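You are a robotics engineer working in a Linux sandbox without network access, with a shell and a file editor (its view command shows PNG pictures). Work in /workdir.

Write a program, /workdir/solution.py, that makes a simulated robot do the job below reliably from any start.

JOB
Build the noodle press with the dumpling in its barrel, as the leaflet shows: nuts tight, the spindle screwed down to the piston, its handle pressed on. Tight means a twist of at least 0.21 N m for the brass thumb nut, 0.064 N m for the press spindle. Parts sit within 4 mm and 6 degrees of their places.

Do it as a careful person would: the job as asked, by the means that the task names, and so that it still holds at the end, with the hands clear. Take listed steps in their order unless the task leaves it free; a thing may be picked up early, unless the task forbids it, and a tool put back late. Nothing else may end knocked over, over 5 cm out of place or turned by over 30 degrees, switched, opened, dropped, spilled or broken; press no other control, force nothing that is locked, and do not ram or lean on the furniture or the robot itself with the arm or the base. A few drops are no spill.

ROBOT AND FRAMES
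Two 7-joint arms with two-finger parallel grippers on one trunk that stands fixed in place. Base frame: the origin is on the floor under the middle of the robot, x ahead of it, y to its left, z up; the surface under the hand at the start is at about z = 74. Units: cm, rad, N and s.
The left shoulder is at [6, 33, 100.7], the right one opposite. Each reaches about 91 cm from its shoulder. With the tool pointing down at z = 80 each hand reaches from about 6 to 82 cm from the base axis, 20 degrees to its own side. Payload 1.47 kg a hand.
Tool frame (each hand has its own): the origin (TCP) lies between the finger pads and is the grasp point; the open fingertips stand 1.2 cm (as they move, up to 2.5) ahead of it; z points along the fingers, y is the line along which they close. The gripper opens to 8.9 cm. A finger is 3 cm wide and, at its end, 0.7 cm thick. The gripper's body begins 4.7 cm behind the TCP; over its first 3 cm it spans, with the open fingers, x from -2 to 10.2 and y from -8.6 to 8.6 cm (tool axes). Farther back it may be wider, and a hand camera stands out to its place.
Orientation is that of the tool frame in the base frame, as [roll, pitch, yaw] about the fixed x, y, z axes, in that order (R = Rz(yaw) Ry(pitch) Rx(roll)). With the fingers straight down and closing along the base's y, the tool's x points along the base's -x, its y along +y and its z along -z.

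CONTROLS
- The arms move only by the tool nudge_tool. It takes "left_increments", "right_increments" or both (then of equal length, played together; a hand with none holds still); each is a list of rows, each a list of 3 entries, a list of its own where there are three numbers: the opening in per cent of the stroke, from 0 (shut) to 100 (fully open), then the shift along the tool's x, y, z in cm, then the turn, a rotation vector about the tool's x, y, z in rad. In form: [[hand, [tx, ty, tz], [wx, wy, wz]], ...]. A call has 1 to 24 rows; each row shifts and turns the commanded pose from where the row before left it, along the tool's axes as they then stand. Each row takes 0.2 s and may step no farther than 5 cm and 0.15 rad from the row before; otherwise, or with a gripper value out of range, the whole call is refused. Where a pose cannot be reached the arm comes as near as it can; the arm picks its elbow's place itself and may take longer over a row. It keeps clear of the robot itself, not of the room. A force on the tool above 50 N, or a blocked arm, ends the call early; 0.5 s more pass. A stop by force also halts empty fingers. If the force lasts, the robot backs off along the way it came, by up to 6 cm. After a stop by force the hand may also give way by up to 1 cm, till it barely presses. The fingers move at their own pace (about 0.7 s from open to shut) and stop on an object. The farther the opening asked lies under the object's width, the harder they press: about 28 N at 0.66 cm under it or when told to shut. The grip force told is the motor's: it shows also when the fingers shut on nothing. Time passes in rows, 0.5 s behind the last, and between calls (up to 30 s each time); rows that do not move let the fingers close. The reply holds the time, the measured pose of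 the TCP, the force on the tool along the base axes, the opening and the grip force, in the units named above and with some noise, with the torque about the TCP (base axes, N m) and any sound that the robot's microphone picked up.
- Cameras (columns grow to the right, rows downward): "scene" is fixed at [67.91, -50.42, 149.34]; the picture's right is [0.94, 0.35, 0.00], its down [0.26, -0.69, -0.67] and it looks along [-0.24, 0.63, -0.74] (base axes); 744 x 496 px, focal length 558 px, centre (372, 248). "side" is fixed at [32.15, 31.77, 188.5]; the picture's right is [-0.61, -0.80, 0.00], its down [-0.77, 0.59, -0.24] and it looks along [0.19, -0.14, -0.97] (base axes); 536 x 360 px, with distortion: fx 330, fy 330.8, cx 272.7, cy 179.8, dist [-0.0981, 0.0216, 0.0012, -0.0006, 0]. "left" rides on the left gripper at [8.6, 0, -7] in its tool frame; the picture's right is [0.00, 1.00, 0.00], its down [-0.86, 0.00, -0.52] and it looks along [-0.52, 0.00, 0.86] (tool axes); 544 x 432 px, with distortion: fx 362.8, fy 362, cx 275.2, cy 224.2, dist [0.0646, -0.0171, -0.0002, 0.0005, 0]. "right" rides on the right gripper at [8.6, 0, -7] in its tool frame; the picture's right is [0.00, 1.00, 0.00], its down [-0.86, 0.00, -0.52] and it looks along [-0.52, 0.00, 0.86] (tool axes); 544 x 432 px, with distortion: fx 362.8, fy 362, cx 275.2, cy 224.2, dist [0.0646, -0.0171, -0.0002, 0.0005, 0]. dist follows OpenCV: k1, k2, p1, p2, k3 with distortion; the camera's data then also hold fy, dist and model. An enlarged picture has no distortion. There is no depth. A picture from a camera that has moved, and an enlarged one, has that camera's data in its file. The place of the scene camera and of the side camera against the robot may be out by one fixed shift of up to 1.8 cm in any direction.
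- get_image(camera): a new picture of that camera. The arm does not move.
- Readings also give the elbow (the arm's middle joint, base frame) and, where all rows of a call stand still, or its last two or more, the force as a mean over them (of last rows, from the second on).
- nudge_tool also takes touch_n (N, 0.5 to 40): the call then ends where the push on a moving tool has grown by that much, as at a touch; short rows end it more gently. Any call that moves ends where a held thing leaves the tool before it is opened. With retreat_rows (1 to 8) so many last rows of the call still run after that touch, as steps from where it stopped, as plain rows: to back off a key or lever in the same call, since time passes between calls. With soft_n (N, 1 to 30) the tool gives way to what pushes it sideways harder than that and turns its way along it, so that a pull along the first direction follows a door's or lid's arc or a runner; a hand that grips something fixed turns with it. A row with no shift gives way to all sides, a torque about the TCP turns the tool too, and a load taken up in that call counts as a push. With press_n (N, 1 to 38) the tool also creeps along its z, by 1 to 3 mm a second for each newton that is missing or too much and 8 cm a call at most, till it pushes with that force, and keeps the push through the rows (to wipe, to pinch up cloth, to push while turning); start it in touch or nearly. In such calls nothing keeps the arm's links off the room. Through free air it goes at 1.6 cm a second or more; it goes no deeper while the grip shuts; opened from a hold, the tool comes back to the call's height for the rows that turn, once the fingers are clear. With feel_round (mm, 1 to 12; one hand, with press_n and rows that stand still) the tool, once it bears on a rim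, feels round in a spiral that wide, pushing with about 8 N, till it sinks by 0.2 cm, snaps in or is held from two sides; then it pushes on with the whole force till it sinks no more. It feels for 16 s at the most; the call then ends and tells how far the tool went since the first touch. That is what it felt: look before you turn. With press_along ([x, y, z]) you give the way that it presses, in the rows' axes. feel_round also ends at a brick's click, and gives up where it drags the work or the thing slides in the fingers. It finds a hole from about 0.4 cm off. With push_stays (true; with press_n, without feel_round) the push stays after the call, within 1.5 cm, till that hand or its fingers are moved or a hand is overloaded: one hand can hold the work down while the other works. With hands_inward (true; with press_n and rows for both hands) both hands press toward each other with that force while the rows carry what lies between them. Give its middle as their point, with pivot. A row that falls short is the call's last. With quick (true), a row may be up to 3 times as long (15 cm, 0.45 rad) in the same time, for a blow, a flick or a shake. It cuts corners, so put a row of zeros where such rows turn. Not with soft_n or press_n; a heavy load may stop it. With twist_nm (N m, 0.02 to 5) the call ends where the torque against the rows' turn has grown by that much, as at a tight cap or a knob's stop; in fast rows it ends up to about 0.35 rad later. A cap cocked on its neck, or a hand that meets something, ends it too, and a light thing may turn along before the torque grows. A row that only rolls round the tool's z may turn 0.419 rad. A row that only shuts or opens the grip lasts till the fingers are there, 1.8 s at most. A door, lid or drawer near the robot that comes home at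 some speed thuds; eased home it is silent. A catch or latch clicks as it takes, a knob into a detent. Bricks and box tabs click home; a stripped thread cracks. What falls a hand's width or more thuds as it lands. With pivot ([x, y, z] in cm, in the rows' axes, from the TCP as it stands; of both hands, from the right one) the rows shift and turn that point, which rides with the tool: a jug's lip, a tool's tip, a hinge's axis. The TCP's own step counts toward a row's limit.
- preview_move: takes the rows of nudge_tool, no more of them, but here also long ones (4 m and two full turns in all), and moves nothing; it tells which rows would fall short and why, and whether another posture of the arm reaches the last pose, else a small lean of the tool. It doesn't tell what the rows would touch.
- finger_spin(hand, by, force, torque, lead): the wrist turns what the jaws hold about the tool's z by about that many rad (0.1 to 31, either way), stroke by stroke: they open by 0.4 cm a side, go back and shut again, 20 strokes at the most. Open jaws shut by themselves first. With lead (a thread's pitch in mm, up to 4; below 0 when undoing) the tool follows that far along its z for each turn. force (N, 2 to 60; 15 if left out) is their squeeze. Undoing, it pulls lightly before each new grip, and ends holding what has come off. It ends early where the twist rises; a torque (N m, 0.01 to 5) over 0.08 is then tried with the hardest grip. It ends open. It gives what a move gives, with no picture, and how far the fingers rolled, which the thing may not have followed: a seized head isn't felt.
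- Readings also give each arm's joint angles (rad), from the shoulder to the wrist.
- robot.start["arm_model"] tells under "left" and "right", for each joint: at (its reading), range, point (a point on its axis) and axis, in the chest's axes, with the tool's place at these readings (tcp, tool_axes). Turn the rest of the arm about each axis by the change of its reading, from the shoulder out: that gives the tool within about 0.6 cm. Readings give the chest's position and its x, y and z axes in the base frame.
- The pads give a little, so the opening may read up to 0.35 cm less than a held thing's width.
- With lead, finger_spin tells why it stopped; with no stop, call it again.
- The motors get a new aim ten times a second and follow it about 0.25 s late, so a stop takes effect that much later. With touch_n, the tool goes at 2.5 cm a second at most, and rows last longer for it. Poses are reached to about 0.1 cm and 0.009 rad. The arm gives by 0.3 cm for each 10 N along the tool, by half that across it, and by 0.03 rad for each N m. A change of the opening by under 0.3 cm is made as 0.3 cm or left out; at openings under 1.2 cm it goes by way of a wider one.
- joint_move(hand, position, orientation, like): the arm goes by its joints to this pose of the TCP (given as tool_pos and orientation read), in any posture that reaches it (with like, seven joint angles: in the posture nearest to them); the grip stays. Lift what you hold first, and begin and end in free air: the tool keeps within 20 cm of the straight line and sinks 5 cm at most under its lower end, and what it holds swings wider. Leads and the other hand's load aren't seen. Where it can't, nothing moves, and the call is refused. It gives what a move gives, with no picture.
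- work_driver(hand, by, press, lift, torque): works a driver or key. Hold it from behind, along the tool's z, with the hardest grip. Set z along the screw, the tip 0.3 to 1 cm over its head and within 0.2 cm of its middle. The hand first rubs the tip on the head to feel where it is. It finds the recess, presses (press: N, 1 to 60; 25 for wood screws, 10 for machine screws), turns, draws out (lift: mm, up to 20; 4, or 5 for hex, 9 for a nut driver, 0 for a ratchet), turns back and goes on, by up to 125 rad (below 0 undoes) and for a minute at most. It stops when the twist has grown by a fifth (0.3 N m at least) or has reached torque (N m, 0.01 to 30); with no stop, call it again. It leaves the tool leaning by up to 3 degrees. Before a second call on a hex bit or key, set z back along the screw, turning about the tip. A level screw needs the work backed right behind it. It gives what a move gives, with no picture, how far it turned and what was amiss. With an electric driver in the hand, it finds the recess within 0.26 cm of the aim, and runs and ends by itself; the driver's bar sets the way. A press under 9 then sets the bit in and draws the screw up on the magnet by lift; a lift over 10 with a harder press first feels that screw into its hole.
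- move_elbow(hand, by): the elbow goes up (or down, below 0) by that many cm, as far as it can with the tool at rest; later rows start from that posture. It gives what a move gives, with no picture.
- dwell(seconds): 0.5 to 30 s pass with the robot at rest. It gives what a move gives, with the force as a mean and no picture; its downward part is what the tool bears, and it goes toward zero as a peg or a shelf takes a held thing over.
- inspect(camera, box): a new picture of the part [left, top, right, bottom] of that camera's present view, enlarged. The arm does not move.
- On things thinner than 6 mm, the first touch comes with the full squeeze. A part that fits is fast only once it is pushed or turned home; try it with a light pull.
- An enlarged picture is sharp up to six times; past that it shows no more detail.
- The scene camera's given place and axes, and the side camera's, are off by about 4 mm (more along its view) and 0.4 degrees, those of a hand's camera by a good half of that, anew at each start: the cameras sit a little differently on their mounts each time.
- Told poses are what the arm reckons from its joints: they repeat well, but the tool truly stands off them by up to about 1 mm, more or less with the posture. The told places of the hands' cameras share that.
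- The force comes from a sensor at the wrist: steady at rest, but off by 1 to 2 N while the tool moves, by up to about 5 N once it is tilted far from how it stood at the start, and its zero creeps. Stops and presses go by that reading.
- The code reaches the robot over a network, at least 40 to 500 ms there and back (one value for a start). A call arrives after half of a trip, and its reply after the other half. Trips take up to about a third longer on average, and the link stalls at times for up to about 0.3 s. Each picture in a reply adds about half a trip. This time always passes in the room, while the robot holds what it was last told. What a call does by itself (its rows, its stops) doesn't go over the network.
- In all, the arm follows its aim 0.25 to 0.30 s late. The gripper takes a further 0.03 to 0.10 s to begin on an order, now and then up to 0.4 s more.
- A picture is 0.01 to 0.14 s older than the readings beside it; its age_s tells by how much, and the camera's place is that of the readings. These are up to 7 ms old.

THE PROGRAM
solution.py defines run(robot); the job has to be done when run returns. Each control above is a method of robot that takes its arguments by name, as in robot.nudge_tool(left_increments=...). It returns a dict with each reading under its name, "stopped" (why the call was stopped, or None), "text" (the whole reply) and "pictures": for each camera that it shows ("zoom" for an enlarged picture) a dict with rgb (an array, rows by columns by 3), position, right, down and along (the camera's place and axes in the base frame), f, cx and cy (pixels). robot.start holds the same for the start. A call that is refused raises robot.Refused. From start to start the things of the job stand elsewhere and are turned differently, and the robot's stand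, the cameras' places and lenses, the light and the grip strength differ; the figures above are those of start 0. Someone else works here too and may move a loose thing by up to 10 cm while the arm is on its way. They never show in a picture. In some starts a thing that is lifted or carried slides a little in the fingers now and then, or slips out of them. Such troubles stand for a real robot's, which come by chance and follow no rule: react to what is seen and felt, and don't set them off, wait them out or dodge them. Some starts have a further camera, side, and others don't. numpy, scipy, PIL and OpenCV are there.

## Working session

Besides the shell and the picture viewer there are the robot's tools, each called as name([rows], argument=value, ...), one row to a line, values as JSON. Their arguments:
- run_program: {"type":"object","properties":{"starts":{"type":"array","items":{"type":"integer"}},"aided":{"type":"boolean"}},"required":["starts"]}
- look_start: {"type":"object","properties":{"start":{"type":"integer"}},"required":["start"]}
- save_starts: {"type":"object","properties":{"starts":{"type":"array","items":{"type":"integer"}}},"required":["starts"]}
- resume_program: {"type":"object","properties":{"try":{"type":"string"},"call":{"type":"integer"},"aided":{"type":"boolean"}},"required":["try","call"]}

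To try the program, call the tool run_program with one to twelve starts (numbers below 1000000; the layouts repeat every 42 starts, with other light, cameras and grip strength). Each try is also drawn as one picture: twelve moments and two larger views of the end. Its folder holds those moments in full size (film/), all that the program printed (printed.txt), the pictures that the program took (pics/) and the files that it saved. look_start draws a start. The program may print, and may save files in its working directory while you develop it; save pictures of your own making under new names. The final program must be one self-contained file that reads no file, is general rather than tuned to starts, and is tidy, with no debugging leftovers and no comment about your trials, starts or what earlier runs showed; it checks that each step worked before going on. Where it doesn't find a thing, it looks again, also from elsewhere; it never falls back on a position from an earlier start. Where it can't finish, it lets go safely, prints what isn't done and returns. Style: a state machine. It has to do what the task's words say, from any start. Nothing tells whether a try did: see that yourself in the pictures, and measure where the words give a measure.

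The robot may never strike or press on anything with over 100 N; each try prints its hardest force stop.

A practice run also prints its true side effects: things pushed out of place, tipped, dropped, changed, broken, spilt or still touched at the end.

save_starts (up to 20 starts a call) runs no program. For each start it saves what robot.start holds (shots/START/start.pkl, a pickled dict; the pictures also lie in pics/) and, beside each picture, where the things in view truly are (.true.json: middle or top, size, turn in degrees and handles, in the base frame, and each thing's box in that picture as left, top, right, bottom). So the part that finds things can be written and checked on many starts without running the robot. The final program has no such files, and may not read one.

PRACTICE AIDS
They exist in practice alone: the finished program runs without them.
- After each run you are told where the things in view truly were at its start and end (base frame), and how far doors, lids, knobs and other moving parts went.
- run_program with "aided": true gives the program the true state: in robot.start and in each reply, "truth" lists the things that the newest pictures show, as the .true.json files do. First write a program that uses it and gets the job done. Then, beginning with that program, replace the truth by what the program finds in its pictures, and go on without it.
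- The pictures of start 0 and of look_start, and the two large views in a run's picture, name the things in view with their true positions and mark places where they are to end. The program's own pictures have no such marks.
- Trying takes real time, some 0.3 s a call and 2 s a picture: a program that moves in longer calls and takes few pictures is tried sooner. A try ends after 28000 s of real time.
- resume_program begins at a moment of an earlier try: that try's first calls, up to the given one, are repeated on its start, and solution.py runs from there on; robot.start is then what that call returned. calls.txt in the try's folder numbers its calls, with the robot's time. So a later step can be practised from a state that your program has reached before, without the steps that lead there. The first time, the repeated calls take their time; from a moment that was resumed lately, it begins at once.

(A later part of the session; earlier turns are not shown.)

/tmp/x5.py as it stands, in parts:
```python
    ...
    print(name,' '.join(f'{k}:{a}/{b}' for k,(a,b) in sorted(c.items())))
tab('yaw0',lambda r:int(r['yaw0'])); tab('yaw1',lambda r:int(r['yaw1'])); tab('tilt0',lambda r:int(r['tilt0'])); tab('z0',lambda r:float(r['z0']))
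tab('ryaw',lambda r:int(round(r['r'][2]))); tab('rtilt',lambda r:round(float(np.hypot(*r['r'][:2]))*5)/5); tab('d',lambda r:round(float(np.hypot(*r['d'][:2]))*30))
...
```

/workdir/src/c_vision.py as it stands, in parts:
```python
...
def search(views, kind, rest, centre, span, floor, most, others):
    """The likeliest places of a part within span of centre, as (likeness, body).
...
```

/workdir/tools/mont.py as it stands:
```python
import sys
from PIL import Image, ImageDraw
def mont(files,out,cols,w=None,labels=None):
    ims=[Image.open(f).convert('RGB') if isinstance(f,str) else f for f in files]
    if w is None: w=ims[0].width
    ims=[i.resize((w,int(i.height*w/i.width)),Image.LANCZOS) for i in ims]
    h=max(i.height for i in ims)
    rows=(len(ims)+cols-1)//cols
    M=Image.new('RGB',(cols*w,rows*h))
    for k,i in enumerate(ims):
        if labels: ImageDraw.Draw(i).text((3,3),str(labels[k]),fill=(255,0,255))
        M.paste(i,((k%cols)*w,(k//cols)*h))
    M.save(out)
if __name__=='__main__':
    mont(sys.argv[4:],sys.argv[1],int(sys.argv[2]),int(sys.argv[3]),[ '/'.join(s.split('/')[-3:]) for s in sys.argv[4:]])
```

```bash
cd /workdir; sed -e 's/034_/045_/' /tmp/x5.py | sed -e "s/^tab('yaw0',lambda r:int(r\['yaw0'\]));/tab('v',lambda r:r['v']); tab('v,yaw0',lambda r:(r['v'],int(r['yaw0'])));tab('v,yaw1',lambda r:(r['v'],int(r['yaw1'])));/" | grep -v "^print(\[" > /tmp/x8.py; python3 /tmp/x8.py
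```

```text
v 0:4/168 1:6/173 2:11/171 3:10/170
v,yaw0 (0, -2):0/1 (0, -1):0/50 (0, 0):4/112 (0, 1):0/5 (1, -2):0/1 (1, -1):1/71 (1, 0):4/99 (1, 1):1/2 (2, 0):0/1 (2, 1):2/29 (2, 2):9/127 (2, 3):0/14 (3, -2):0/3 (3, -1):0/9 (3, 0):5/38 (3, 1):2/74 (3, 2):3/46
v,yaw1 (0, -1):0/40 (0, 0):3/121 (0, 1):1/7 (1, -1):2/48 (1, 0):4/124 (1, 1):0/1 (2, -2):0/1 (2, 0):11/21 (2, 1):0/61 (2, 2):0/81 (2, 3):0/7 (3, -2):0/3 (3, -1):0/7 (3, 0):8/58 (3, 1):2/76 (3, 2):0/26
yaw1 -2:0/4 -1:2/95 0:26/324 1:3/145 2:0/107 3:0/7
tilt0 0:20/377 1:10/303 2:1/2
z0 85.4:0/16 85.5:31/666
ryaw -4:0/1 -3:1/7 -2:2/56 -1:4/138 0:14/251 1:4/155 2:5/66 3:1/8
rtilt 0.0:4/55 0.2:8/182 0.4:13/294 0.6:3/108 0.8:2/40 1.0:1/3
d 0:2/46 1:9/200 2:14/273 3:4/117 4:1/37 5:1/8 7:0/1
run 10:3/96 17:4/48 18:4/96 20:4/96 23:2/71 26:3/29 27:4/86 33:5/77 7:2/83
v,tilt (0, 0):2/91 (0, 1):1/76 (0, 2):1/1 (1, 0):5/95 (1, 1):1/78 (2, 0):9/104 (2, 1):2/67 (3, 0):4/87 (3, 1):6/82 (3, 2):0/1
flat 0.0:1/46 0.5:11/232 1.0:3/190 1.5:9/112 2.0:3/58 2.5:4/29 3.0:0/11 3.5:0/3 4.0:0/1
tz -6:0/2 -5:0/4 -4:0/17 -3:2/16 -2:8/92 -1:4/60 0:9/340 1:4/62 2:3/72 3:0/9 4:1/7 6:0/1
n 2:1/644 3:28/36 4:2/2
dish False:5/653 True:26/29
yaw0|v03 -2:0/4 -1:0/59 0:9/150 1:2/79 2:3/46
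```

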